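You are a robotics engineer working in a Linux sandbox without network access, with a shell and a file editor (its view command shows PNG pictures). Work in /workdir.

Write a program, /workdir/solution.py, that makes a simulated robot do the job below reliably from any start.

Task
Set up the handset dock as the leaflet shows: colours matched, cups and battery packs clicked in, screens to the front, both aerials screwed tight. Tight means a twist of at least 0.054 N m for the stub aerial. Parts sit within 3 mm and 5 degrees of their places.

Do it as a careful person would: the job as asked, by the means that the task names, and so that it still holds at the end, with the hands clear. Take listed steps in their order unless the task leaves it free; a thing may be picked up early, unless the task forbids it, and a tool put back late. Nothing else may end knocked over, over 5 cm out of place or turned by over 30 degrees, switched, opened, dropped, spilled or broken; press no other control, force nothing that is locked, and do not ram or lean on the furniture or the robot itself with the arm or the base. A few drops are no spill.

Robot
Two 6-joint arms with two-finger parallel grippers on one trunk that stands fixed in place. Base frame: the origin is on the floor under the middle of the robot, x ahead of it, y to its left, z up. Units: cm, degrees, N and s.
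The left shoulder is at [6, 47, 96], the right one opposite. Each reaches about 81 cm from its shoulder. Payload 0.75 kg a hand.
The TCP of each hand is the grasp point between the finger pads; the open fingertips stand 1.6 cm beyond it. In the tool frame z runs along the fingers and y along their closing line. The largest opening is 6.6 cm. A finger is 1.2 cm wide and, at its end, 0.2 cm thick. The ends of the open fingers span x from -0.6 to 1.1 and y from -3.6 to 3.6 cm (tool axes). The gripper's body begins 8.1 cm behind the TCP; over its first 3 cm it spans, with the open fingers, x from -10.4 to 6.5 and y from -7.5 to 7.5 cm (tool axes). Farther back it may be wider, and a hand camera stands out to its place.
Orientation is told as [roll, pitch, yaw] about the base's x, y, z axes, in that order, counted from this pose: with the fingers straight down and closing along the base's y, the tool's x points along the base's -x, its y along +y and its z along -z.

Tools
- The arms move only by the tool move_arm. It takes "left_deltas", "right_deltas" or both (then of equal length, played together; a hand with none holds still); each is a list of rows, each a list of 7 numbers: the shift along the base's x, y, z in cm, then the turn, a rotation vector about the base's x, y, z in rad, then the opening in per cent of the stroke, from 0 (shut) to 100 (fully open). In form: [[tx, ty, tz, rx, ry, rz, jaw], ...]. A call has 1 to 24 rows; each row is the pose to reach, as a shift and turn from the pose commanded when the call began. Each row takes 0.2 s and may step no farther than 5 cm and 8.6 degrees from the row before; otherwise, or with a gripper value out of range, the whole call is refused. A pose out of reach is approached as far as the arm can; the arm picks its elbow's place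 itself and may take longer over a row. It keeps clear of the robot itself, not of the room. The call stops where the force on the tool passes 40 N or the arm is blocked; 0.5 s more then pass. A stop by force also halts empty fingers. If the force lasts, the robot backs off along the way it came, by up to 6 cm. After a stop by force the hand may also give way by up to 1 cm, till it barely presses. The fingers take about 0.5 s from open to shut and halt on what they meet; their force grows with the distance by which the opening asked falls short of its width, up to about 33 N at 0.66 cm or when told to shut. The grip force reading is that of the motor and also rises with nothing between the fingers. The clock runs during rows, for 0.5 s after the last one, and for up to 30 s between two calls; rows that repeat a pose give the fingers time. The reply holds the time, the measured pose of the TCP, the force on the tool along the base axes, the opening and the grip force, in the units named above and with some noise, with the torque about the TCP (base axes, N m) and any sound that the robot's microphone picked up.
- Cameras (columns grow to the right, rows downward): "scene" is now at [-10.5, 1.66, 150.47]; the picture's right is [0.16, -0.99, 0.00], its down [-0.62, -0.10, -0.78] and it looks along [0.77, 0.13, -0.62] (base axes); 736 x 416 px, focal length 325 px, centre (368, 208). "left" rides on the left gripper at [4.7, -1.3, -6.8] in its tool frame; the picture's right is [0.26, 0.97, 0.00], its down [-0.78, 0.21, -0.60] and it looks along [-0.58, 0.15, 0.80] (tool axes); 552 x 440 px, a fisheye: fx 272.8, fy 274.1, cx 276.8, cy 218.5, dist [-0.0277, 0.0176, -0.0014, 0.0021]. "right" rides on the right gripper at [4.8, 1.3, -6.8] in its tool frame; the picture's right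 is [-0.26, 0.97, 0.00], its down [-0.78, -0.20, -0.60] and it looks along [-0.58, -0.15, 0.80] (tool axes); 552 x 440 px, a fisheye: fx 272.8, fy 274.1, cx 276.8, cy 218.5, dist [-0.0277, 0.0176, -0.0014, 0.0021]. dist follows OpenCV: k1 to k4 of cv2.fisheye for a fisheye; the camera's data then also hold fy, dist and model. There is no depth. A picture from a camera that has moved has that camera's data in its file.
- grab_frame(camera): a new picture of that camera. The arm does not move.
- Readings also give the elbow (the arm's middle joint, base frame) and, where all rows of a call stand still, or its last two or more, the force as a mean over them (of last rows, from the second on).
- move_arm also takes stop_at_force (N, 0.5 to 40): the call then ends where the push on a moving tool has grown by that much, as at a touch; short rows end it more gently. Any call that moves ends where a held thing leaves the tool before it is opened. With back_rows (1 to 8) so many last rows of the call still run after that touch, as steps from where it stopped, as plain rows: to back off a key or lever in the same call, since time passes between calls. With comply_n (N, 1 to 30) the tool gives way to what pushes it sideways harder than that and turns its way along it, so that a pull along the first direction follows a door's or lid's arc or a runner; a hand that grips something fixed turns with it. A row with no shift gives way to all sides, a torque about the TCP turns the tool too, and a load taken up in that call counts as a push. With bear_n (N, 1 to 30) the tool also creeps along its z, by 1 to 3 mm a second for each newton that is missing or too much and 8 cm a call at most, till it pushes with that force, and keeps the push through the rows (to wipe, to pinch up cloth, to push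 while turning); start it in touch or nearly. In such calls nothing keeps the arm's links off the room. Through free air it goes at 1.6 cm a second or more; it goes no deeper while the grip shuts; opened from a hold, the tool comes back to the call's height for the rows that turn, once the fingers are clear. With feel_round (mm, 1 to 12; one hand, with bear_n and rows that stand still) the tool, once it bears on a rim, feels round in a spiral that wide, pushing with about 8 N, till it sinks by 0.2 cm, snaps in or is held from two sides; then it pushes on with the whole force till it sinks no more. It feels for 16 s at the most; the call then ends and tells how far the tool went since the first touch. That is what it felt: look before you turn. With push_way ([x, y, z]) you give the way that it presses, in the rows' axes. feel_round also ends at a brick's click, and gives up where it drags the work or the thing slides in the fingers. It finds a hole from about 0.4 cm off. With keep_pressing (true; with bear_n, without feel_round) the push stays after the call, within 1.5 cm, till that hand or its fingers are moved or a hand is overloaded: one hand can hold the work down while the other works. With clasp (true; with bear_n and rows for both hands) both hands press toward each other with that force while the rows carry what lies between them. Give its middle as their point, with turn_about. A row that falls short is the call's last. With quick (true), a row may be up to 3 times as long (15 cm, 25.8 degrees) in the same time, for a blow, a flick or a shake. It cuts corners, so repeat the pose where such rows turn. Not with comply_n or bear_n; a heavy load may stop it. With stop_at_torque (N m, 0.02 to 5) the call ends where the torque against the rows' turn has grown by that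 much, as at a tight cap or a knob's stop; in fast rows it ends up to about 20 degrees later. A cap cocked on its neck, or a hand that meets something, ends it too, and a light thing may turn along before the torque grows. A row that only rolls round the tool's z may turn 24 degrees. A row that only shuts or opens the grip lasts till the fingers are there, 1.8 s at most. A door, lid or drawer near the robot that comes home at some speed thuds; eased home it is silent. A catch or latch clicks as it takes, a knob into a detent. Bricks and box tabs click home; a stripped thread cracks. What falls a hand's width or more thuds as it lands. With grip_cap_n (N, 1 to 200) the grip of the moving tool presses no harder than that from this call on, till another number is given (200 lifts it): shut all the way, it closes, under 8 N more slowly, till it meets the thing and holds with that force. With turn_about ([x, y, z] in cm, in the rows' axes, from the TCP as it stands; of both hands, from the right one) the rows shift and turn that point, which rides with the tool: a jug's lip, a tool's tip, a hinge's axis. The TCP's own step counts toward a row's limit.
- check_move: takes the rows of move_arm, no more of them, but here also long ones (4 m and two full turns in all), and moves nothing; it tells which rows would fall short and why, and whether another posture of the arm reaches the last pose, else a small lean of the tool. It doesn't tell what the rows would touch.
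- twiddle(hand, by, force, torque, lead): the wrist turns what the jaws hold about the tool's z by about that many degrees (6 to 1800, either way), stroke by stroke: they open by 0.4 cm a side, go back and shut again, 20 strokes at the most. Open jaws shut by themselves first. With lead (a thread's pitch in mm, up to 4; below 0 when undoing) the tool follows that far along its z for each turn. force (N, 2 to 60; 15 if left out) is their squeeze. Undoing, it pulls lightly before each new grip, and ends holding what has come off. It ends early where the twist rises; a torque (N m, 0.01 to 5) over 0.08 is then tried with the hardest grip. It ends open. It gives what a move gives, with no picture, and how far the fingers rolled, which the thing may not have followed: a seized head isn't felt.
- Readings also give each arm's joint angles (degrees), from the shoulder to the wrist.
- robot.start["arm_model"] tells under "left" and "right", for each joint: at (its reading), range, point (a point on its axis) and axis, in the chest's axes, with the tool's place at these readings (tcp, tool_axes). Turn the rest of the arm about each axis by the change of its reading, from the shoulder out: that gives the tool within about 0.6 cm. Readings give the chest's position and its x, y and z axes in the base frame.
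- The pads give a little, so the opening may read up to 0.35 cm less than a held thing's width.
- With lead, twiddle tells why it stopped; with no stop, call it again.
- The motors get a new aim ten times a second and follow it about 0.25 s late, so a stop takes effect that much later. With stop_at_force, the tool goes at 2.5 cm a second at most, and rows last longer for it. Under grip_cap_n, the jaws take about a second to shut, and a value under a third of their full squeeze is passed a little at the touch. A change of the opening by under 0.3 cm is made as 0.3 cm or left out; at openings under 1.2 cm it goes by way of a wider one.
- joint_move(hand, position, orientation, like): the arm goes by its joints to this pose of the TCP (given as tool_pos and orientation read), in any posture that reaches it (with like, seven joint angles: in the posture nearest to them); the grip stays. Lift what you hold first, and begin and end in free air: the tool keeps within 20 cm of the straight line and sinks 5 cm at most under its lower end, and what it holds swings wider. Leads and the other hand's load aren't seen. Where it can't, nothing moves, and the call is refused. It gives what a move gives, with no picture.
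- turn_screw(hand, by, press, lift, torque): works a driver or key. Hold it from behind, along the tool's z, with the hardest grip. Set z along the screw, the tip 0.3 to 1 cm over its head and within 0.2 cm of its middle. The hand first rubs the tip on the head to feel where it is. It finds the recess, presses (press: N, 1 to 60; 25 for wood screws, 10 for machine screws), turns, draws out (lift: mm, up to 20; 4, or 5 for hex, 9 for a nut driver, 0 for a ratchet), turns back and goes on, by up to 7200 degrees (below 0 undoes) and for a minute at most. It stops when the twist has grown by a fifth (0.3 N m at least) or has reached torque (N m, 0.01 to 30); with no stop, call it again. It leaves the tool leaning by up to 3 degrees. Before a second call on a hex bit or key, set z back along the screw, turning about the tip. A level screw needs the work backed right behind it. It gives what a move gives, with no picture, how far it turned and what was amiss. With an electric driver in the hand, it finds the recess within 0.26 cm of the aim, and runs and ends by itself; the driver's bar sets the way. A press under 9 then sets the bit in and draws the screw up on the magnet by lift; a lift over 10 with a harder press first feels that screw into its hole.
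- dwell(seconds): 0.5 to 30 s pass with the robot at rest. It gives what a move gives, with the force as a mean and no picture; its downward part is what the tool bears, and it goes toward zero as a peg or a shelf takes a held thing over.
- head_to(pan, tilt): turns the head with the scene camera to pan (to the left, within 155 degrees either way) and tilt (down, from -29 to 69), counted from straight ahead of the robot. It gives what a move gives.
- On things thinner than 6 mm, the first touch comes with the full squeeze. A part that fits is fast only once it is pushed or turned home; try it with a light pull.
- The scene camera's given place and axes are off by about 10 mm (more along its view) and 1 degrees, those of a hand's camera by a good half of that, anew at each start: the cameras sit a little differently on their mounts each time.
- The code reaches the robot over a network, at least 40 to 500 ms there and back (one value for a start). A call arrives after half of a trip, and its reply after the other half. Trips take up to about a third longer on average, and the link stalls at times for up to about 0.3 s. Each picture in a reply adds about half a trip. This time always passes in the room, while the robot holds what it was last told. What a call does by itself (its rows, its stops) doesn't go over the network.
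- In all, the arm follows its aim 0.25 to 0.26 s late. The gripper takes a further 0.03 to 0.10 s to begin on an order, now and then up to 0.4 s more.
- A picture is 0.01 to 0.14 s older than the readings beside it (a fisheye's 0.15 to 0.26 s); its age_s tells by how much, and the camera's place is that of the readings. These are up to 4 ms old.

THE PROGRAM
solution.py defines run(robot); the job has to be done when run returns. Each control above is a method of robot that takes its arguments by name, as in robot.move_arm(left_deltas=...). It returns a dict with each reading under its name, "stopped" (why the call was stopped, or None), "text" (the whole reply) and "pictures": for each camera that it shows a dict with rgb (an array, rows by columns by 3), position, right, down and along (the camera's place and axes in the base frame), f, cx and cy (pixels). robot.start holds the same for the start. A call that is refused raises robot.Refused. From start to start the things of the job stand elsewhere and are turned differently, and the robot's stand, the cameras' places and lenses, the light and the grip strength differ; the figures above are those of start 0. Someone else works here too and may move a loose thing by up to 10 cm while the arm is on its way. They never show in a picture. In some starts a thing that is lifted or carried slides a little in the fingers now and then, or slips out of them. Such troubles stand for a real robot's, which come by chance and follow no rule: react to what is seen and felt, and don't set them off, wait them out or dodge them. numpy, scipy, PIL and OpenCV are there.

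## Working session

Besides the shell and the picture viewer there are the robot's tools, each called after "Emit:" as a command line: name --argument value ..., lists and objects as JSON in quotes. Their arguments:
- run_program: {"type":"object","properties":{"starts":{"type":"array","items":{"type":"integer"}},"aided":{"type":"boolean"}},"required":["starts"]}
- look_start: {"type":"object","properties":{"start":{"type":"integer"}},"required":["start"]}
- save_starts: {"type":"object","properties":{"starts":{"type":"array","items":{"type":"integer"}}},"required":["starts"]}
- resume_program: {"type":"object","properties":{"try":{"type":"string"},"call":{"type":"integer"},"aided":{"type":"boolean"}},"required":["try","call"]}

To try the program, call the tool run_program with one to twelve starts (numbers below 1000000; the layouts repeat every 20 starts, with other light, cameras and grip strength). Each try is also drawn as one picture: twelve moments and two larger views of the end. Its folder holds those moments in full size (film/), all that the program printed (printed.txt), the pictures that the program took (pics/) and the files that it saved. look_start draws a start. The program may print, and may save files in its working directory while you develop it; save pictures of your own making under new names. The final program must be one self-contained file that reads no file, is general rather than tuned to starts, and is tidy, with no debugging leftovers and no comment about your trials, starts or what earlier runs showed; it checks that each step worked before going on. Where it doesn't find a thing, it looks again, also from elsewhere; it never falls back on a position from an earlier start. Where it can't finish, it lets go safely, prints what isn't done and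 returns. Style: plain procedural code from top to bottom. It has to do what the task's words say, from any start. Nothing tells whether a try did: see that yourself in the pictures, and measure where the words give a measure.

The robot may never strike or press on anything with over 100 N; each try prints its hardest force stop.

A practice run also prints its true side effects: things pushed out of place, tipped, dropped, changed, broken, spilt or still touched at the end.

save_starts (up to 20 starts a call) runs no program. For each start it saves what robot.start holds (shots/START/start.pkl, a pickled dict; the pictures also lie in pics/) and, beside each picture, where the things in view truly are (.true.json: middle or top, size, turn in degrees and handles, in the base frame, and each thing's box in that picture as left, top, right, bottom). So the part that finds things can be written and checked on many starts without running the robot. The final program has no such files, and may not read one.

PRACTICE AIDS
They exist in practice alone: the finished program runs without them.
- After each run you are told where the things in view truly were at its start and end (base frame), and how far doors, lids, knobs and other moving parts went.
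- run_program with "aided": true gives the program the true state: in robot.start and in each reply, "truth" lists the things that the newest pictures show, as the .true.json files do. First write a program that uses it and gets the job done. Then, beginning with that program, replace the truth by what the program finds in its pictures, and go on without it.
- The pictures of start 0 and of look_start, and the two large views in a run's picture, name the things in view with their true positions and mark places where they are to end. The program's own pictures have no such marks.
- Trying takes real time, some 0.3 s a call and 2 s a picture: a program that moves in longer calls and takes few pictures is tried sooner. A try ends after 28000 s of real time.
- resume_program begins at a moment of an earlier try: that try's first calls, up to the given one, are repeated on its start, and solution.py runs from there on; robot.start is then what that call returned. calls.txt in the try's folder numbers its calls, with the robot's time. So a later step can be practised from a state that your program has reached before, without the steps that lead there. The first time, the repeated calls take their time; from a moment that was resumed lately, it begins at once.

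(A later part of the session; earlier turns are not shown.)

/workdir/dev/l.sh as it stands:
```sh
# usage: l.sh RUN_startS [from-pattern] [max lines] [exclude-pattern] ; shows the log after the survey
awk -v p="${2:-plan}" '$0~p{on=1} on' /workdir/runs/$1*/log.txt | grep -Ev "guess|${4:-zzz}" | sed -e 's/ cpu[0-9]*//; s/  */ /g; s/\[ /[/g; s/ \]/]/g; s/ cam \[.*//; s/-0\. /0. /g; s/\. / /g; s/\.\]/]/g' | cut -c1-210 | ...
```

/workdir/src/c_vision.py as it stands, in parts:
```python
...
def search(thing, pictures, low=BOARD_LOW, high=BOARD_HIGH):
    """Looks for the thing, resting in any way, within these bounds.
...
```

View /workdir/pics/m.png

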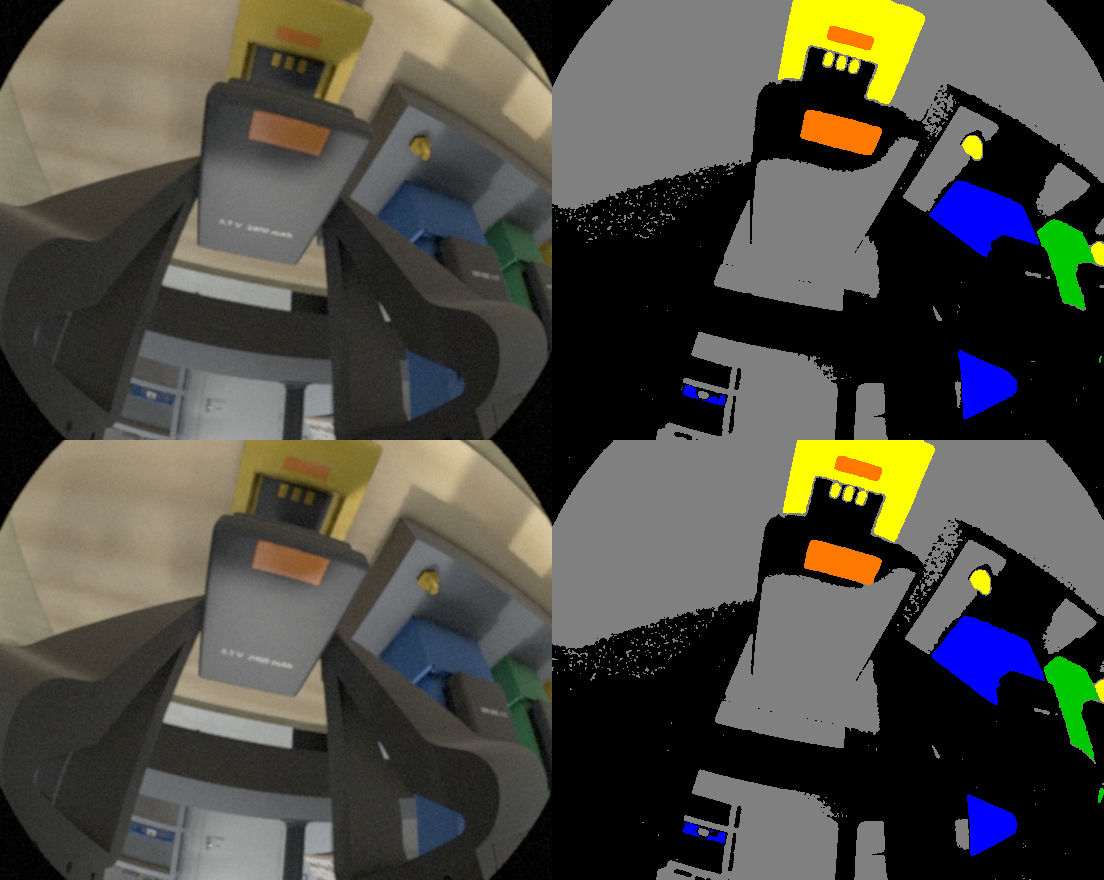

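```bash
cd /workdir; awk '/DONE the blue handset/{p=1} p' runs/025_start58/log.txt | grep -vE " down | fit |TRUTH|guess|final" | cut -c1-130 | awk 'NR>14' | head -70
```

```text
[516 897s cpu55] ASIDE pack 3 0.0
[516 897s cpu55] FORGET pack 3
[517 899s cpu55] FORGET pack 3
[525 920s cpu55] FOUND pack 3 0.59 [-12.5    0.19   0.9 ] [1. 0. 0.]
[525 920s cpu55] plan pack 3 left total 0.39 pick 0.01 place 0.12 to [ 3.13 22.07  3.06] [1. 0. 0.] grasp [1.58 0.   0.01] dir [-0
[540 953s cpu56] ASIDE pack 3 4.09
[552 974s cpu57] plan pack 3 left total 0.39 pick 0.01 place 0.12 to [ 3.13 22.07  3.06] [1. 0. 0.] grasp [1.58 0.   0.01] dir [-0
[566 996s cpu58] ASIDE pack 3 4.09
[580 1020s cpu58] plan pack 3 left total 0.39 pick 0.01 place 0.12 to [ 3.13 22.07  3.06] [1. 0. 0.] grasp [1.58 0.   0.01] dir [-
[594 1042s cpu59] ASIDE pack 3 4.09
[608 1065s cpu59] plan pack 3 left total 0.39 pick 0.01 place 0.12 to [ 3.13 22.07  3.06] [1. 0. 0.] grasp [1.58 0.   0.01] dir [-
[621 1086s cpu60] ASIDE pack 3 4.09
[637 1111s cpu60] plan pack 3 left total 0.4 pick 0.01 place 0.12 to [ 3.13 22.07  3.06] [1. 0. 0.] grasp [1.58 0.   0.01] dir [-0
[650 1131s cpu61] ASIDE pack 3 4.09
[652 1140s cpu61]   !! move_arm stopped in row 16 (left hand): the held thing left the tool; the commanded pose is now the measure
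[652 1140s cpu61] FORGET pack 3
[653 1142s cpu61] FORGET pack 3
[659 1156s cpu62] FOUND pack 3 0.58 [-12.54  -0.48   0.9 ] [ 1. -0. -0.]
[659 1156s cpu62] plan pack 3 left total 0.4 pick 0.01 place 0.12 to [ 3.13 22.07  3.06] [1. 0. 0.] grasp [1.58 0.   0.01] dir [-0
[673 1183s cpu63] ASIDE pack 3 4.09
[686 1205s cpu64] plan pack 3 left total 0.4 pick 0.01 place 0.12 to [ 3.13 22.07  3.06] [1. 0. 0.] grasp [1.58 0.   0.01] dir [-0
[686 1205s cpu64] plan pack 3 left total 0.4 pick 0.01 place 0.12 to [ 3.13 22.07  3.06] [1. 0. 0.] grasp [1.58 0.   0.01] dir [-0
[699 1226s cpu65] ASIDE pack 3 4.09
[714 1250s cpu65] plan pack 3 left total 0.4 pick 0.01 place 0.12 to [ 3.13 22.07  3.06] [1. 0. 0.] grasp [1.58 0.   0.01] dir [-0
[727 1271s cpu66] ASIDE pack 3 4.09
[739 1292s cpu66] plan pack 3 left total 0.39 pick 0.01 place 0.12 to [ 3.13 22.07  3.06] [1. 0. 0.] grasp [1.58 0.   0.01] dir [-
[752 1313s cpu67] ASIDE pack 3 4.09
[764 1334s cpu67] plan pack 3 left total 0.39 pick 0.01 place 0.12 to [ 3.13 22.07  3.06] [1. 0. 0.] grasp [1.58 0.   0.01] dir [-
[777 1355s cpu68] ASIDE pack 3 4.09
[788 1375s cpu69] plan pack 3 left total 0.4 pick 0.01 place 0.12 to [ 3.13 22.07  3.06] [1. 0. 0.] grasp [1.58 0.   0.01] dir [-0
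[800 1395s cpu70] ASIDE pack 3 4.09
[808 1411s cpu70]   !! move_arm stopped in row 2 (left hand): the held thing left the tool; the commanded pose is now the measured
[814 1419s cpu70] FORGET pack 3
[814 1419s cpu70] FORGET pack 3
[820 1433s cpu71] FOUND pack 3 0.64 [-12.28  -1.42   0.9 ] [ 1. -0.  0.]
[820 1433s cpu71] plan pack 3 left total 0.41 pick 0.01 place 0.12 to [ 3.13 22.07  3.06] [1. 0. 0.] grasp [1.58 0.   0.01] dir [-
[833 1458s cpu72] ASIDE pack 3 4.09
[845 1479s cpu72] plan pack 3 left total 0.39 pick 0.01 place 0.12 to [ 3.13 22.07  3.06] [1. 0. 0.] grasp [1.58 0.   0.01] dir [-
[859 1501s cpu73] ASIDE pack 3 4.09
[860 1506s cpu73]   !! move_arm stopped in row 16 (left hand): the held thing left the tool; the commanded pose is now the measure
[860 1506s cpu73] FORGET pack 3
[861 1508s cpu73] FORGET pack 3
[866 1516s cpu74] FOUND pack 3 1.0 [-9.14 14.54  0.91] [ 1. -0. -0.]
[866 1516s cpu76] plan yellow handset left total 0.12 pick 0.02 place 0.07 to [ 0.   24.    1.33] [1. 0. 0.] grasp [-0.02  0.    6
[889 1552s cpu80] plan yellow handset left total 0.06 pick 0.01 place 0.05 to [ 0.   24.    1.33] [1. 0. 0.] grasp [-0.02  0.    7
[910 1588s cpu83] plan yellow handset left total 0.06 pick 0.01 place 0.05 to [ 0.   24.    1.33] [1. 0. 0.] grasp [-0.02  0.    7
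[931 1623s cpu85] END ['the yellow handset', "the green handset's pack", "the blue handset's pack", "the yellow handset's pack", '
```

```bash
cd /workdir; for r in 40 47 49 43 46 48 52; do echo == $r; grep -E "pinch green|PINCH|snap" runs/025_start$r/log.txt | awk '/pinch green/{p=1} p' | head -12 | cut -c1-170 | sed 's/cpu[0-9]*//' | { if [ $r = 47 ]; then cat; else head -3; fi; }; done
```

```text
== 40
[558 874s ] pinch green handset left 7.86 entry -20.0 0.7 1.3 pinch 7.0 -5.0 0.7 0.6 roll -20.0 [36. 47. 38.]
[572 904s ]   !! move_arm None ['heard: snap']
[572 904s ] PINCH 3.54 [ 0.25  0.2   0.21 -0.    0.   -0.  ]
== 47
[523 886s ] pinch green handset left 30.71 entry -20.0 0.7 1.3 pinch 0.0 -20.0 0.7 0.6 roll -20.0 [32. 44. 45.]
[537 917s ] PINCH 4.29 [-0.09  0.21 -0.36  0.    0.01  0.01]
[543 929s ] PINCH 4.32 [-0.   -0.02 -0.32 -0.    0.   -0.01]
[548 936s ] pinch green handset left 30.78 entry -20.0 0.7 1.3 pinch 0.0 -20.0 0.7 0.6 roll -20.0 [31. 43. 44.]
[557 954s ] PINCH 4.29 [ 0.01  0.05  0.11 -0.    0.   -0.  ]
[562 965s ] PINCH 4.29 [-0.08  0.06 -0.37 -0.    0.01  0.  ]
[593 1018s ] pinch green handset left 0.0 entry 0.0 0.0 0.0 pinch 0.0 0.0 0.0 0.0 roll -5.0 [52. 60. 60.]
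[606 1048s ]   !! move_arm None ['heard: snap']
[606 1048s ] PINCH 3.43 [ 0.09 -0.04  0.04 -0.   -0.   -0.  ]
[657 1142s ]   !! move_arm None ['heard: snap']
[657 1142s ] PINCH 3.43 [-0.02 -0.03  0.01  0.   -0.   -0.  ]
[672 1176s ]   !! move_arm None ['heard: snap']
== 49
[540 827s ] pinch green handset left 8.17 entry -20.0 0.7 1.3 pinch 7.0 -5.0 0.7 0.6 roll -20.0 [34. 46. 36.]
[554 856s ]   !! move_arm None ['heard: snap']
[554 856s ] PINCH 3.47 [-0.14 -0.12  0.45 -0.   -0.   -0.01]
== 43
[594 1056s ] pinch green handset right 0.0 entry 0.0 0.0 0.0 pinch 0.0 0.0 0.0 0.0 roll 7.5 [51. 61. 61.]
[604 1082s ]   !! move_arm None ['heard: snap']
[604 1082s ] PINCH 3.42 [-0.12  0.11 -0.11 -0.    0.    0.  ]
== 46
[457 785s ] pinch green handset left 0.93 entry -10.0 0.7 0.6 pinch 7.0 0.0 0.0 0.0 roll -12.5 [46. 57. 54.]
[469 814s ]   !! move_arm None ['heard: snap']
[469 814s ] PINCH 3.42 [ 0.04  0.02  0.08 -0.    0.    0.  ]
== 48
[470 822s ] pinch green handset left 0.1 entry -5.0 0.0 0.0 pinch 0.0 0.0 0.0 0.0 roll -10.0 [50. 61. 54.]
[483 854s ]   !! move_arm None ['heard: snap']
[483 854s ] PINCH 3.43 [-0.04 -0.07  0.06 -0.    0.01 -0.01]
== 52
[757 1516s ] pinch green handset right 0.42 entry -5.0 0.0 0.6 pinch 0.0 0.0 0.0 0.0 roll 12.5 [46. 56. 50.]
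[767 1540s ]   !! move_arm None ['heard: snap']
[767 1540s ] PINCH 3.42 [-0.08 -0.13 -0.01 -0.    0.01  0.  ]
```

```bash
cd /workdir; cat > dev/aer.py <<'E'
import sys,re,glob
for d in sorted(glob.glob(f'/workdir/runs/{sys.argv[1]}_start*')):
    print('==',d.split('/')[-1]); rows=[];last=None
    def flush():
        global rows
        if rows:
            eff=[r for r in rows[:-5] if r[1] is not None and r[0]]
            print('   eff %.2f'%(sum(r[1] for r in eff)/max(1,sum(r[0] for r in eff))),'n',len(rows),'false stops',sum(r[2] not in '0X' for r in rows[:-7]),' '.join(f'({r[0]}>{r[1]} s{r[2]} h{r[3]})' for r in rows[-7:]))
        rows=[]
    for l in open(d+'/log.txt'):
        if 'plan aerial' in l and 'to [ ' in l and re.search(r'to \[ *[2-6]\.',l): flush();print('  ',re.sub(r'.*(plan aerial \d \w+).*dir.*(\[.*\]) (\[.*\])',r'\1 \2 \3',l.strip()))
        elif '] arc' in l: flush();print('   ',l.split('] ')[1].strip(),end='')
        elif 'stroke EXTRA' in l: rows.append([0,None,'X',''])
        elif 'stroke' in l:
            w=l.split('stroke')[1].split(); rows.append([round(float(w[0])-float(w[1])),None,w[3],''])
        elif 'TRUTH' in l and 'aerial' in l:
            y=float(re.search(r'yaw (\S+)',l).group(1))
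            if rows and rows[-1][1] is None: rows[-1][1]=round((last-y+60)%360-60)
            last=y
        elif ' free ' in l and rows: rows[-1][3]=l.split('free [')[1].split(']')[0].split()[2]
        elif 'crack' in l: print('CRACK',l)
    flush()
E
python3 dev/aer.py 025
```

```text
== 025_start40
   plan aerial 2 left [ 0.31 -0.63 -0.71] [-21.  42.  77. -53.  34.  78.]
    arc 10 45   eff 0.98 n 40 false stops 3 (45>45 s0 h0.1) (45>44 s0 h0.04) (2>2 s1 h0.13) (45>9 s0 h0.09) (14>-1 s1 h0.11) (17>1 s2 h0.07) (2>-5 s3 h0.09)
   plan aerial 1 right [ 0.13  0.69 -0.71] [ 20.  52.  55.  48.  56. -81.]
    arc 10 40   eff 0.96 n 44 false stops 1 (17>0 s2 h0.01) (40>2 s0 h0.04) (16>-2 s1 h0.03) (39>2 s2 h0.05) (15>-2 s3 h0.02) (0>3 sX h) (0>0 sX h)
== 025_start43
   plan aerial 2 left [-0.11 -0.24 -0.97] [-37.  41.  68. -16.  68.  84.]
    arc 20 95   eff 0.99 n 16 false stops 0 (95>95 s0 h0.15) (94>94 s0 h0.14) (95>93 s0 h0.12) (95>92 s0 h0.09) (95>93 s0 h0.06) (94>93 s0 h0.03) (44>44 s1 h0.)
    arc 20 95   eff 0.00 n 4 false stops 0 (75>12 s0 h0.04) (16>-1 s1 h0.07) (28>1 s2 h0.07) (28>0 s3 h0.11)
   plan aerial 1 right [-0.26  0.01 -0.97] [  32.   40.   69.    8.   80. -140.]
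    arc 25 120   eff 1.00 n 17 false stops 0 (120>119 s0 h0.06) (119>120 s0 h0.02) (29>28 s1 h0.01) (15>8 s2 h0.05) (17>0 s3 h0.02) (0>0 sX h) (0>0 sX h)
== 025_start46
   plan aerial 1 left [ 0.05 -0.5  -0.87] [-26.  36.  81. -31.  53.  76.]
    arc 10 65   eff 0.98 n 28 false stops 0 (65>64 s0 h0.11) (32>31 s1 h0.07) (18>11 s2 h0.05) (65>0 s0 h0.11) (20>0 s1 h0.06) (65>0 s2 h0.1) (22>0 s3 h0.07)
   plan aerial 2 right [-0.19  0.18 -0.97] [  31.   52.   47.   17.   84. -105.]
   plan aerial 2 right [-0.19  0.18 -0.97] [  31.   51.   48.   17.   84. -105.]
   plan aerial 2 right [-0.17  0.19 -0.97] [  30.   50.   48.   18.   84. -100.]
    arc 20 90   eff 1.00 n 21 false stops 0 (89>90 s0 h0.08) (90>90 s0 h0.05) (13>14 s1 h0.08) (14>5 s2 h0.1) (20>4 s3 h0.08) (0>0 sX h) (0>0 sX h)
== 025_start47
   plan aerial 2 left [ 0.45 -0.74 -0.5 ] [-20.  42.  86. -92.  33. 116.]
    arc 15 50   eff 0.69 n 47 false stops 0 (50>0 s0 h0.13) (51>0 s0 h0.14) (50>0 s0 h0.11) (50>0 s0 h0.13) (15>0 s1 h0.13) (50>0 s0 h0.12) (50>0 s0 h0.15)
   plan aerial 1 right [ 0.09  0.7  -0.71] [ 19.  53.  55.  51.  57. -86.]
    arc 10 40   eff 1.02 n 40 false stops 0 (41>40 s0 h0.06) (41>41 s0 h0.05) (15>9 s1 h0.03) (15>0 s2 h0.05) (17>0 s3 h0.02) (0>2 sX h) (0>0 sX h)
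== 025_start48
   plan aerial 2 left [-0.1  -0.24 -0.97] [-25.  41.  68. -14.  73. 100.]
    arc 15 85   eff 0.99 n 20 false stops 0 (85>85 s0 h0.14) (85>85 s0 h0.12) (85>85 s0 h0.09) (85>84 s0 h0.07) (16>15 s1 h0.07) (16>3 s2 h0.05) (21>-1 s3 h0.09)
   plan aerial 1 right [-0.14  0.48 -0.87] [ 30.  49.  57.  34.  68. -86.]
    arc 20 80   eff 1.00 n 23 false stops 0 (80>80 s0 h0.06) (79>79 s0 h0.05) (36>32 s1 h0.02) (5>-2 s2 h0.08) (17>2 s3 h0.07) (0>1 sX h) (0>0 sX h)
== 025_start49
   plan aerial 2 left [ 0.45 -0.74 -0.5 ] [-19.  42.  88. -95.  32. 117.]
    arc 15 55   eff 0.71 n 42 false stops 0 (55>0 s0 h0.12) (55>0 s0 h0.11) (55>0 s0 h0.13) (55>0 s0 h0.12) (55>0 s0 h0.13) (55>0 s0 h0.13) (55>0 s0 h0.12)
   plan aerial 1 right [ 0.1   0.7  -0.71] [ 21.  55.  52.  45.  58. -79.]
    arc 10 40   eff 1.00 n 41 false stops 0 (40>41 s0 h0.08) (40>40 s0 h0.06) (18>18 s1 h0.07) (14>4 s2 h0.07) (14>0 s3 h0.06) (0>1 sX h) (0>0 sX h)
== 025_start52
   plan aerial 2 left [ 0.07 -0.5  -0.87] [-32.  38.  78. -28.  46.  63.]
    arc 15 65   eff 0.85 n 35 false stops 3 (3>-1 s1 h0.04) (3>0 s2 h0.04) (65>0 s0 h0.1) (66>0 s0 h0.1) (3>0 s1 h0.05) (4>0 s2 h0.03) (4>0 s3 h0.03)
   plan aerial 1 right [-0.25  0.06 -0.97] [  29.   50.   50.   10.   88. -136.]
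   plan aerial 1 right [-0.25  0.06 -0.97] [  29.   50.   50.   10.   88. -136.]
    arc 30 120   eff 0.99 n 13 false stops 0 (120>119 s0 h0.19) (120>118 s0 h0.16) (120>119 s0 h0.14) (120>120 s0 h0.11) (120>117 s0 h0.09) (120>117 s0 h0.03) (37>36 s1 h0.02)
    arc 25 120   eff 0.08 n 8 false stops 1 (11>4 s2 h0.02) (119>1 s0 h-0.01) (7>-1 s1 h0.02) (11>0 s2 h0.01) (13>1 s3 h0.02) (0>0 sX h) (0>0 sX h)
== 025_start58
```

```bash
cd /workdir && wc -l src/*.py && cat src/a_base.py src/b_shapes.py
```

```text
   160 src/a_base.py
   216 src/b_shapes.py
   448 src/c_vision.py
   406 src/d_motion.py
   116 src/dev.py
   164 src/e_a_plan.py
   213 src/e_b_handle.py
   181 src/e_bb_seat.py
   265 src/e_c_job.py
   139 src/x_2.py
   226 src/x_3.py
    38 src/x_cups.py
    15 src/x_shots.py
    29 src/x_step.py
  2616 total
"""Sets up the handset dock as its leaflet shows.

The dock is found with the scene camera and then serves to calibrate both arms and their
cameras. All poses are told in the frame in which the dock stood at first: the origin on the
board under its middle, x to its back, y to bay A, z up. Lengths are in cm, angles in rad.
"""
import cv2
import numpy as np
from scipy.linalg import block_diag
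from scipy.optimize import least_squares
from scipy.spatial import ConvexHull
from scipy.spatial.transform import Rotation

HANDS = ("left", "right")
X, Y, Z = np.eye(3)
RANDOM = np.random.default_rng(1)
LINK = {}      # the robot and its last readings
ARM = {}       # for each hand: calibration, commanded joints and opening
THINGS = {}    # every thing by its name: its shape and where it is
cv2.setNumThreads(1)


# ---------------------------------------------------------------- frames

def frame(axes=np.eye(3), place=(0, 0, 0)):
    axes, place = np.asarray(axes, float), np.asarray(place, float)
    pose = np.zeros(np.broadcast_shapes(axes.shape[:-2], place.shape[:-1]) + (4, 4))
    pose[..., :3, :3], pose[..., :3, 3], pose[..., 3, 3] = axes, place, 1
    return pose


def shift(*place):
    return frame(place=place)


def rot(vector):
    vector = np.asarray(vector, float)
    return Rotation.from_rotvec(vector.reshape(-1, 3)).as_matrix().reshape(vector.shape + (3,))


def turn(axis, degrees):
    return frame(rot(np.multiply.outer(np.radians(degrees), axis)))


def inv(pose):
    back = np.swapaxes(pose[..., :3, :3], -1, -2)
    return frame(back, -(back @ pose[..., :3, 3:])[..., 0])


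def apply(pose, points):
    points = np.asarray(points, float)
    if points.ndim == 1:
        return pose[..., :3, :3] @ points + pose[..., :3, 3]
    return points @ np.swapaxes(pose[..., :3, :3], -1, -2) + pose[..., None, :3, 3]


def moved(pose, step, pivot):
    """The pose shifted by step[:3] and turned by the vector step[3:] about the pivot."""
    step = np.asarray(step, float)
    axes = rot(step[..., 3:])
    return frame(axes, step[..., :3] + pivot - (axes @ np.asarray(pivot, float)[..., None])[..., 0]) @ pose


def lifted(pose, height):
    return frame(place=np.multiply.outer(height, Z)) @ pose


def between(first, second, point=(0, 0, 0)):
    """The shift of a point that rides on the pose, and the turn, from the first pose to the second."""
    swing = Rotation.from_matrix(second[:3, :3] @ first[:3, :3].T).as_rotvec()
    return np.r_[apply(second, point) - apply(first, point), swing]


def norm(vector):
    return np.linalg.norm(vector, axis=-1)


def unit(vector):
    return vector / (norm(vector)[..., None] + 1e-12)


def grid(*axes):
    return np.stack(np.meshgrid(*axes, indexing="ij"), -1).reshape(-1, len(axes))


# ---------------------------------------------------------------- the arms

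SHOULDER = {"left": shift(6, 47, 96), "right": shift(6, -47, 96)}
JOINT_SIGNS = {"left": np.array([-1, 1, 1, -1, 1, -1]), "right": np.ones(6)}
UPPER_ARM, FOREARM, HAND_LENGTH = np.array([5.955, 0, 30]), 30.0, 19.98
STRAIGHT_DOWN = np.diag([-1.0, 1, -1])
MOUNT = {"left": frame(rot([-0.5435, -0.4187, 1.2644]), [4.667, -1.242, -6.841]),
         "right": frame(rot([-0.4479, -0.5825, 1.7594]), [4.674, 1.295, -6.809])}
STIFFNESS = np.array([55, 220, 220, 48, 60, 24])               # N m / rad
PLAY = np.radians([0.26, 0.7, 0.33, 0.1, 0.08, 0.18])          # how far each joint trails its aim
SAG = np.radians([0, 0.022, 0.017, 0.029, 0.02, 0])            # how far it sags for each cm of lever
CLOSE_ENOUGH = np.radians([0.05, 0.08, 0.08, 0.15, 0.12, 0.2])
PARKED = np.radians([0, -22, 103, 0, 80, 0])
WIDEST = 6.6
PAD = np.array([0.2, 0, 1.0])                                  # where the pads bear, in tool axes
FINGER = np.array([[1.68, 0.43, 0.03, 0.5], [-1, 1.33, 0.28, 1.45], [-3, 2.0, 0.47, 2.3],
                   [-5, 2.68, 0.66, 3.9], [-8.1, 2.68, 0.3, 3.9]])   # z, half width, inner and outer face


def links(joints):
    """Elbow, wrist and tool pose as seen from the shoulder."""
    def about(axis, k):
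        return rot(joints[..., k, None] * axis)
    axes = about(Z, 0) @ about(Y, 1)
    elbow = axes @ UPPER_ARM
    axes = axes @ about(Y, 2)
    wrist = elbow + FOREARM * axes[..., 2]
    axes = axes @ about(Z, 3) @ about(Y, 4) @ about(Z, 5)
    return elbow, wrist, frame(axes, wrist + HAND_LENGTH * axes[..., 2])


def solve_joints(pose, is_reached=False):
    """Joint angles for a tool pose as seen from the shoulder; nan where it is out of reach."""
    wrist = pose[..., :3, 3] - HAND_LENGTH * pose[..., :3, 2]
    upper, kink = norm(UPPER_ARM), np.arctan2(UPPER_ARM[0], UPPER_ARM[2])
    cosine = (norm(wrist) ** 2 - upper ** 2 - FOREARM ** 2) / (2 * upper * FOREARM)
    bend = np.arccos(np.clip(cosine, -1, 1))
    waist = np.arctan2(wrist[..., 1], wrist[..., 0])
    lift = (np.arctan2(norm(wrist[..., :2]), wrist[..., 2]) - kink
            - np.arctan2(FOREARM * np.sin(bend), upper + FOREARM * np.cos(bend)))
    forearm = rot(waist[..., None] * Z) @ rot((lift + bend + kink)[..., None] * Y)
    rest = np.swapaxes(forearm, -1, -2) @ pose[..., :3, :3]
    joints = np.stack([waist, lift, bend + kink, np.arctan2(rest[..., 1, 2], rest[..., 0, 2]),
                       np.arccos(np.clip(rest[..., 2, 2], -1, 1)), np.arctan2(rest[..., 2, 1], -rest[..., 2, 0])], -1)
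    return np.where((np.abs(cosine)[..., None] <= 1) | is_reached, joints, np.nan)


def sensed(hand):
    """The joint angles that the motors report."""
    reading = LINK["reading"]
    axes = Rotation.from_euler("xyz", reading[hand + "_orientation"], degrees=True).as_matrix() @ STRAIGHT_DOWN
    return solve_joints(inv(SHOULDER[hand]) @ frame(axes, reading[hand + "_tool_pos"]), True)


def tool(hand, joints=None):
    """Where the tool truly is when the motors report these joint angles."""
    joints = sensed(hand) if joints is None else joints
    return ARM[hand]["base"] @ links(joints + ARM[hand]["offset"])[2]


def joints_for(hand, pose):
    return solve_joints(inv(ARM[hand]["base"]) @ pose) - ARM[hand]["offset"]


def strain(joints, straightest=35):
    """A cost that grows towards the joints' limits and the stretched arm, and is infinite beyond."""
    angle = np.degrees(joints)
    lowest, highest = np.array([-100, -90, straightest, -165, 20, -165]), np.array([100, 66, 150, 165, 112, 165])
    room = np.minimum(angle - lowest, highest - angle)
    cost = (np.maximum(1 - room / [10, 6, 25, 25, 15, 20], 0) ** 2).sum(-1)
    return np.where((room >= 0).all(-1), cost, np.inf)


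def opening(hand):
    return LINK["reading"][hand + "_finger_gap"]


# ---------------------------------------------------------------- the kit

PAINT = dict(blue=(42, 70, 118), green=(42, 92, 58), yellow=(140, 115, 40), black=(34, 35, 36), orange=(180, 110, 62),
             grey=(60, 64, 69), hole=(16, 16, 17), brass=(125, 105, 48), wood=(128, 115, 87), table=(122, 117, 88),
             panel=(40, 38, 32), screen=(85, 95, 80), window=(70, 32, 32))
TINTS = ("other", "blue", "green", "yellow", "black", "orange")
BAYS = {"blue": 11.0, "green": 1.0, "yellow": -9.0}
STUDS = {"left": (4.43, 14.8), "right": (4.43, -14.8)}
DOCK_TOP, POCKET_DEPTH, CUP_FLOOR, BAY_FLOOR, NUT_HEIGHT, STUD_HEIGHT = 2.92, 0.68, 0.8, 0.36, 0.28, 1.05
HOLE_DEPTH, CUP_HEIGHT, BAY_MIDDLE, PACK_PROUD, THREAD_LENGTH = 2.22, 4.2, 7.21, 0.45, 0.45
CLICKED_THICKNESS = 3.47     # the most that the grip reads across a handset whose pack is in
BOARD_LOW, BOARD_HIGH, BOARD_THICKNESS = np.array([-18.5, -43]), np.array([11.5, 43]), 0.6


def box(xs, ys, zs, bevel=0):
    """The corners of a box with these bounds and with its edges bevelled."""
    points = grid(xs, ys, zs)
    inward = np.sign(points.mean(0) - points)
    return np.vstack([points + bevel * inward * (1 - axis) for axis in np.eye(3)])


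def rod(x, y, *profile, sides=24):
    """The corners of an upright rod that has these heights and radii."""
    angles = 2 * np.pi * np.arange(sides) / sides
    return np.array([[x + radius * np.cos(angle), y + radius * np.sin(angle), z] for z, radius in profile for angle in angles])


def label(xs, ys, zs, facing):
    """The corners of a patch of paint, which is taken as a very flat pyramid."""
    return np.vstack([grid(xs, ys, zs), grid(xs, ys, zs).mean(0) + 0.02 * facing])


def dock_solids():
    top, floor = DOCK_TOP, DOCK_TOP - POCKET_DEPTH
    solids = [(box((side * 6, side * 1.95), (-16.5, 16.5), (0, top)), "grey") for side in (-1, 1)]
    cuts = [-16.5] + sorted(y + side * 3.14 for y in BAYS.values() for side in (-1, 1)) + [16.5]
    solids += [(box((-1.95, 1.95), cuts[k:k + 2], (0, floor if k % 2 else top)), "grey") for k in range(7)]
    for colour, y in BAYS.items():
        solids += [(label((-5.02, -2.38), (y - 4.1, y + 3.13), [top], Z), colour),
                   (rod(-3.6, y - 5, (top, 0.42), (top + 0.01, 0), sides=12), "hole")]
        solids += [(label((-0.31, 0.31), (y + k - 0.16, y + k + 0.16), [floor], Z), "brass") for k in (-0.8, 0, 0.8)]
    for x, y in STUDS.values():
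        solids += [(rod(x, y, (top, 0.55), (top + NUT_HEIGHT, 0.55), sides=6), "brass"),
                   (rod(x, y, (top, 0.22), (top + STUD_HEIGHT, 0.22), sides=12), "brass")]
    return solids


def cup_solids(colour):
    solids = [box((-1.9, 1.9), (-3.1, 3.1), (0, CUP_FLOOR), 0.08), box((-1.9, -1.52), (-2.68, 2.68), (CUP_FLOOR, 2.57)),
              np.vstack([box((1.9, inner), (-2.68, 2.68), (CUP_FLOOR, top)) for inner, top in ((1.38, 3.95), (1.6, 4.2))])]
    solids += [np.vstack([box((-1.9, 1.9), (side * 3.1, side * inner), (CUP_FLOOR, top)) for inner, top in ((2.68, 3.95), (2.88, 4.2))])
               for side in (-1, 1)]
    return [(points, colour) for points in solids]


def handset_solids(colour):
    solids = [box((-1.3, 1.3), (-2.58, 2.58), ends, 0.15) for ends in ((0, 4.09), (10.33, 13))]
    solids += [box((-1.3, 1.3), (side * 2.58, side * 1.89), (0.3, 12.7), 0.1) for side in (-1, 1)]
    solids += [box((-1.3, BAY_FLOOR), (-2.58, 2.58), (0.3, 12.7), 0.14)]
    return [(points, colour) for points in solids] + [
        (label([BAY_FLOOR], (-1.59, 1.59), (4.39, 10), X), "black"), (label([1.3], (-0.91, 0.91), (10.72, 11.35), X), "orange"),
        (label([-1.3], (-2.33, 2.33), (0.7, 12.33), -X), "panel"), (label([-1.32], (-2.02, 2.02), (7.35, 12), -X), "screen"),
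        (label((-0.68, 0.68), (-1.68, 1.68), [13], Z), "window")]


def pack_solids():
    return [(box((0, 1.2), (-1.8, 1.8), (-3.02, 3.02), 0.08), "black"), (box((1, 1.8), (-2.09, 2.09), (-3.29, 3.29), 0.09), "black"),
            (label([1.8], (-0.93, 0.93), (2.29, 3.21), X), "orange")]


def stylus_solids(colour):
    return [(rod(0, 0, (0, 0.2), (0.5, 0.36), (8.4, 0.36)), colour), (rod(0, 0, (8.4, 0.52), (9.8, 0.52), (10, 0.33)), colour)]


def aerial_solids():
    return [(rod(0, 0, (0, 0.79), (1.45, 0.79)), "black"), (rod(0, 0, (1.45, 0.68), (8.85, 0.48), (9.2, 0.27)), "black")]


def outline(hull):
    """Rows for points along the edges of a convex solid: place, direction, and the normals of the two faces that meet there."""
    rows = [np.zeros((0, 12))]
    for facet, k in grid(np.arange(len(hull.simplices)), np.arange(3)):
        normals = hull.equations[[facet, hull.neighbors[facet, k]], :3]
        if facet < hull.neighbors[facet, k] and norm(normals[0] - normals[1]) > 0.2:
            start, end = hull.points[np.delete(hull.simplices[facet], k)]
            axis = np.abs(end - start).argmax()
            spacing = max(0.2, np.ptp(hull.points, axis=0).max() / 100)
            low, high = sorted([start[axis] / spacing + 0.37, end[axis] / spacing + 0.37])
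            shares = ((np.arange(np.ceil(low), high) - 0.37) * spacing - start[axis]) / (end - start)[axis]
            rest = np.r_[(end - start) / norm(end - start), normals.ravel()]
            rows.append(np.c_[start + np.outer(shares, end - start), np.tile(rest, (len(shares), 1))])
    return np.vstack(rows)


def add_thing(name, kind, solids):
    """Enters a thing that is made of convex solids, each given by its corners and its paint."""
    hulls, paints = [ConvexHull(points) for points, _ in solids], [paint for _, paint in solids]
    planes = [np.unique(hull.equations.round(6), axis=0) for hull in hulls]
    edges = np.vstack([outline(hull) for hull in hulls])
    low, high = np.array([hull.min_bound for hull in hulls]), np.array([hull.max_bound for hull in hulls])
    THINGS[name] = dict(
        name=name, kind=kind, is_rod=kind in ("stylus", "aerial"), low=low, high=high,
        middle=(low.min(0) + high.max(0)) / 2, half=(high.max(0) - low.min(0)) / 2,
        planes=np.vstack(planes), owner=np.repeat(np.arange(len(planes)), [len(some) for some in planes]),
        outline=edges[np.unique(np.c_[edges[:, :3], edges[:, 6:9] + edges[:, 9:]].round(3), axis=0, return_index=True)[1]],
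        paint=np.log(np.array([PAINT[paint] for paint in paints]) + 10.0),
        tint=np.array([TINTS.index(paint) if paint in TINTS else 0 for paint in paints]), on=None, at=None, last_seen=None, failed=[])


def add_kit():
    add_thing("table", "ground", [(box((-22, 50), (-65, 65), (-3, -BOARD_THICKNESS)), "table")])
    add_thing("board", "ground", [(box(*zip(BOARD_LOW, BOARD_HIGH), (-BOARD_THICKNESS, 0)), "wood")])
    add_thing("rack", "fixture", [(box((-12, -9), (-38.5, -22.5), (0, 2.15)), "wood")])
    add_thing("dock", "fixture", dock_solids())
    for thing in THINGS.values():
        thing["at"] = np.eye(4)
    for colour in BAYS:
        add_thing(colour + " handset", "handset", handset_solids(colour))
        add_thing(colour + " cup", "cup", cup_solids(colour))
        add_thing(colour + " stylus", "stylus", stylus_solids(colour))
    for number in "123":
        add_thing("pack " + number, "pack", pack_solids())
    for number in "12":
        add_thing("aerial " + number, "aerial", aerial_solids())


def of_kind(*kinds):
    return [thing for thing in THINGS.values() if thing["kind"] in kinds]


def parts():
    return of_kind("handset", "cup", "stylus", "pack", "aerial")


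def anchor(name):
    """The pose of what a thing rides on: a hand, another thing, or (None) the room."""
    if name in HANDS:
        return tool(name)
    return np.eye(4) if name is None else where(THINGS[name])


def where(thing):
    return anchor(thing["on"]) @ thing["at"]


def set_pose(thing, pose):
    thing["at"] = inv(anchor(thing["on"])) @ pose


def attach(thing, name, pose=None):
    pose = where(thing) if pose is None else pose
    thing["on"] = name
    set_pose(thing, pose)


def rides_on(thing, name):
    return thing["on"] == name or (thing["on"] in THINGS and rides_on(THINGS[thing["on"]], name))


def is_placed(thing):
    return thing["at"] is not None and (thing["on"] not in THINGS or is_placed(THINGS[thing["on"]]))


def placed():
    return [thing for thing in THINGS.values() if is_placed(thing)]


def centre(thing):
    return apply(where(thing), thing["middle"])


def corners(thing):
    return thing["middle"] + thing["half"] * grid(*[(-1, 1)] * 3)


def riders(thing):
    return [other for other in THINGS.values() if other["on"] == thing["name"]]


def is_clicked(pack):
    return pack["on"] in THINGS and pack["at"][0, 3] < BAY_FLOOR + PACK_PROUD / 2


def overhang(thing, poses):
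    """How far what rides on the thing reaches below the thing itself in these poses."""
    points = np.vstack([corners(thing)] + [apply(other["at"], corners(other)) for other in riders(thing)])
    heights = apply(poses, points)[..., 2]
    return heights[..., :8].min(-1) - heights.min(-1)


def ground_height(places):
    """The height of the table, the board or the dock under these places."""
    on_board = ((places[..., :2] > BOARD_LOW) & (places[..., :2] < BOARD_HIGH)).all(-1)
    on_dock = (np.abs(apply(inv(where(THINGS["dock"])), places)[..., :2]) < THINGS["dock"]["half"][:2]).all(-1)
    return np.where(on_dock, DOCK_TOP, np.where(on_board, 0, -BOARD_THICKNESS))


# For each kind, the ways it can rest: which of its axes then points up, and what it costs to set it down so.
RESTS = dict(handset=[(X, 0.0), (Z, 0.5), (-X, 0.2), (Y, None), (-Y, None)],
             cup=[(Z, 0.0), (Y, 0.3), (-Y, 0.3), (X, 0.3), (-X, 0.3), (-Z, None)],
             pack=[(X, 0.0), (-X, None), (Z, 1.0), (-Z, 1.0)],
             aerial=[(Z, 0.5), (X, None)],
             stylus=[(Z, None), (X, 1.0)])


def resting(thing, up, places):
    """Poses of the thing with this axis up and its middle over the places (x, y, yaw in degrees)."""
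    tip = np.cross(up, Z) * np.pi / 2 if abs(up @ Z) < 0.5 else X * np.pi * (up @ Z < 0)
    spots = places * [1, 1, 0]
    spots[:, 2] = ground_height(spots) + abs(up @ thing["half"])
    if thing["kind"] == "stylus" and up @ Z > 0.5:
        spots[:, 2] += 0.4
    poses = frame(place=spots) @ turn(Z, places[:, 2]) @ frame(rot(tip)) @ shift(*-thing["middle"])
    return lifted(poses, overhang(thing, poses))
```

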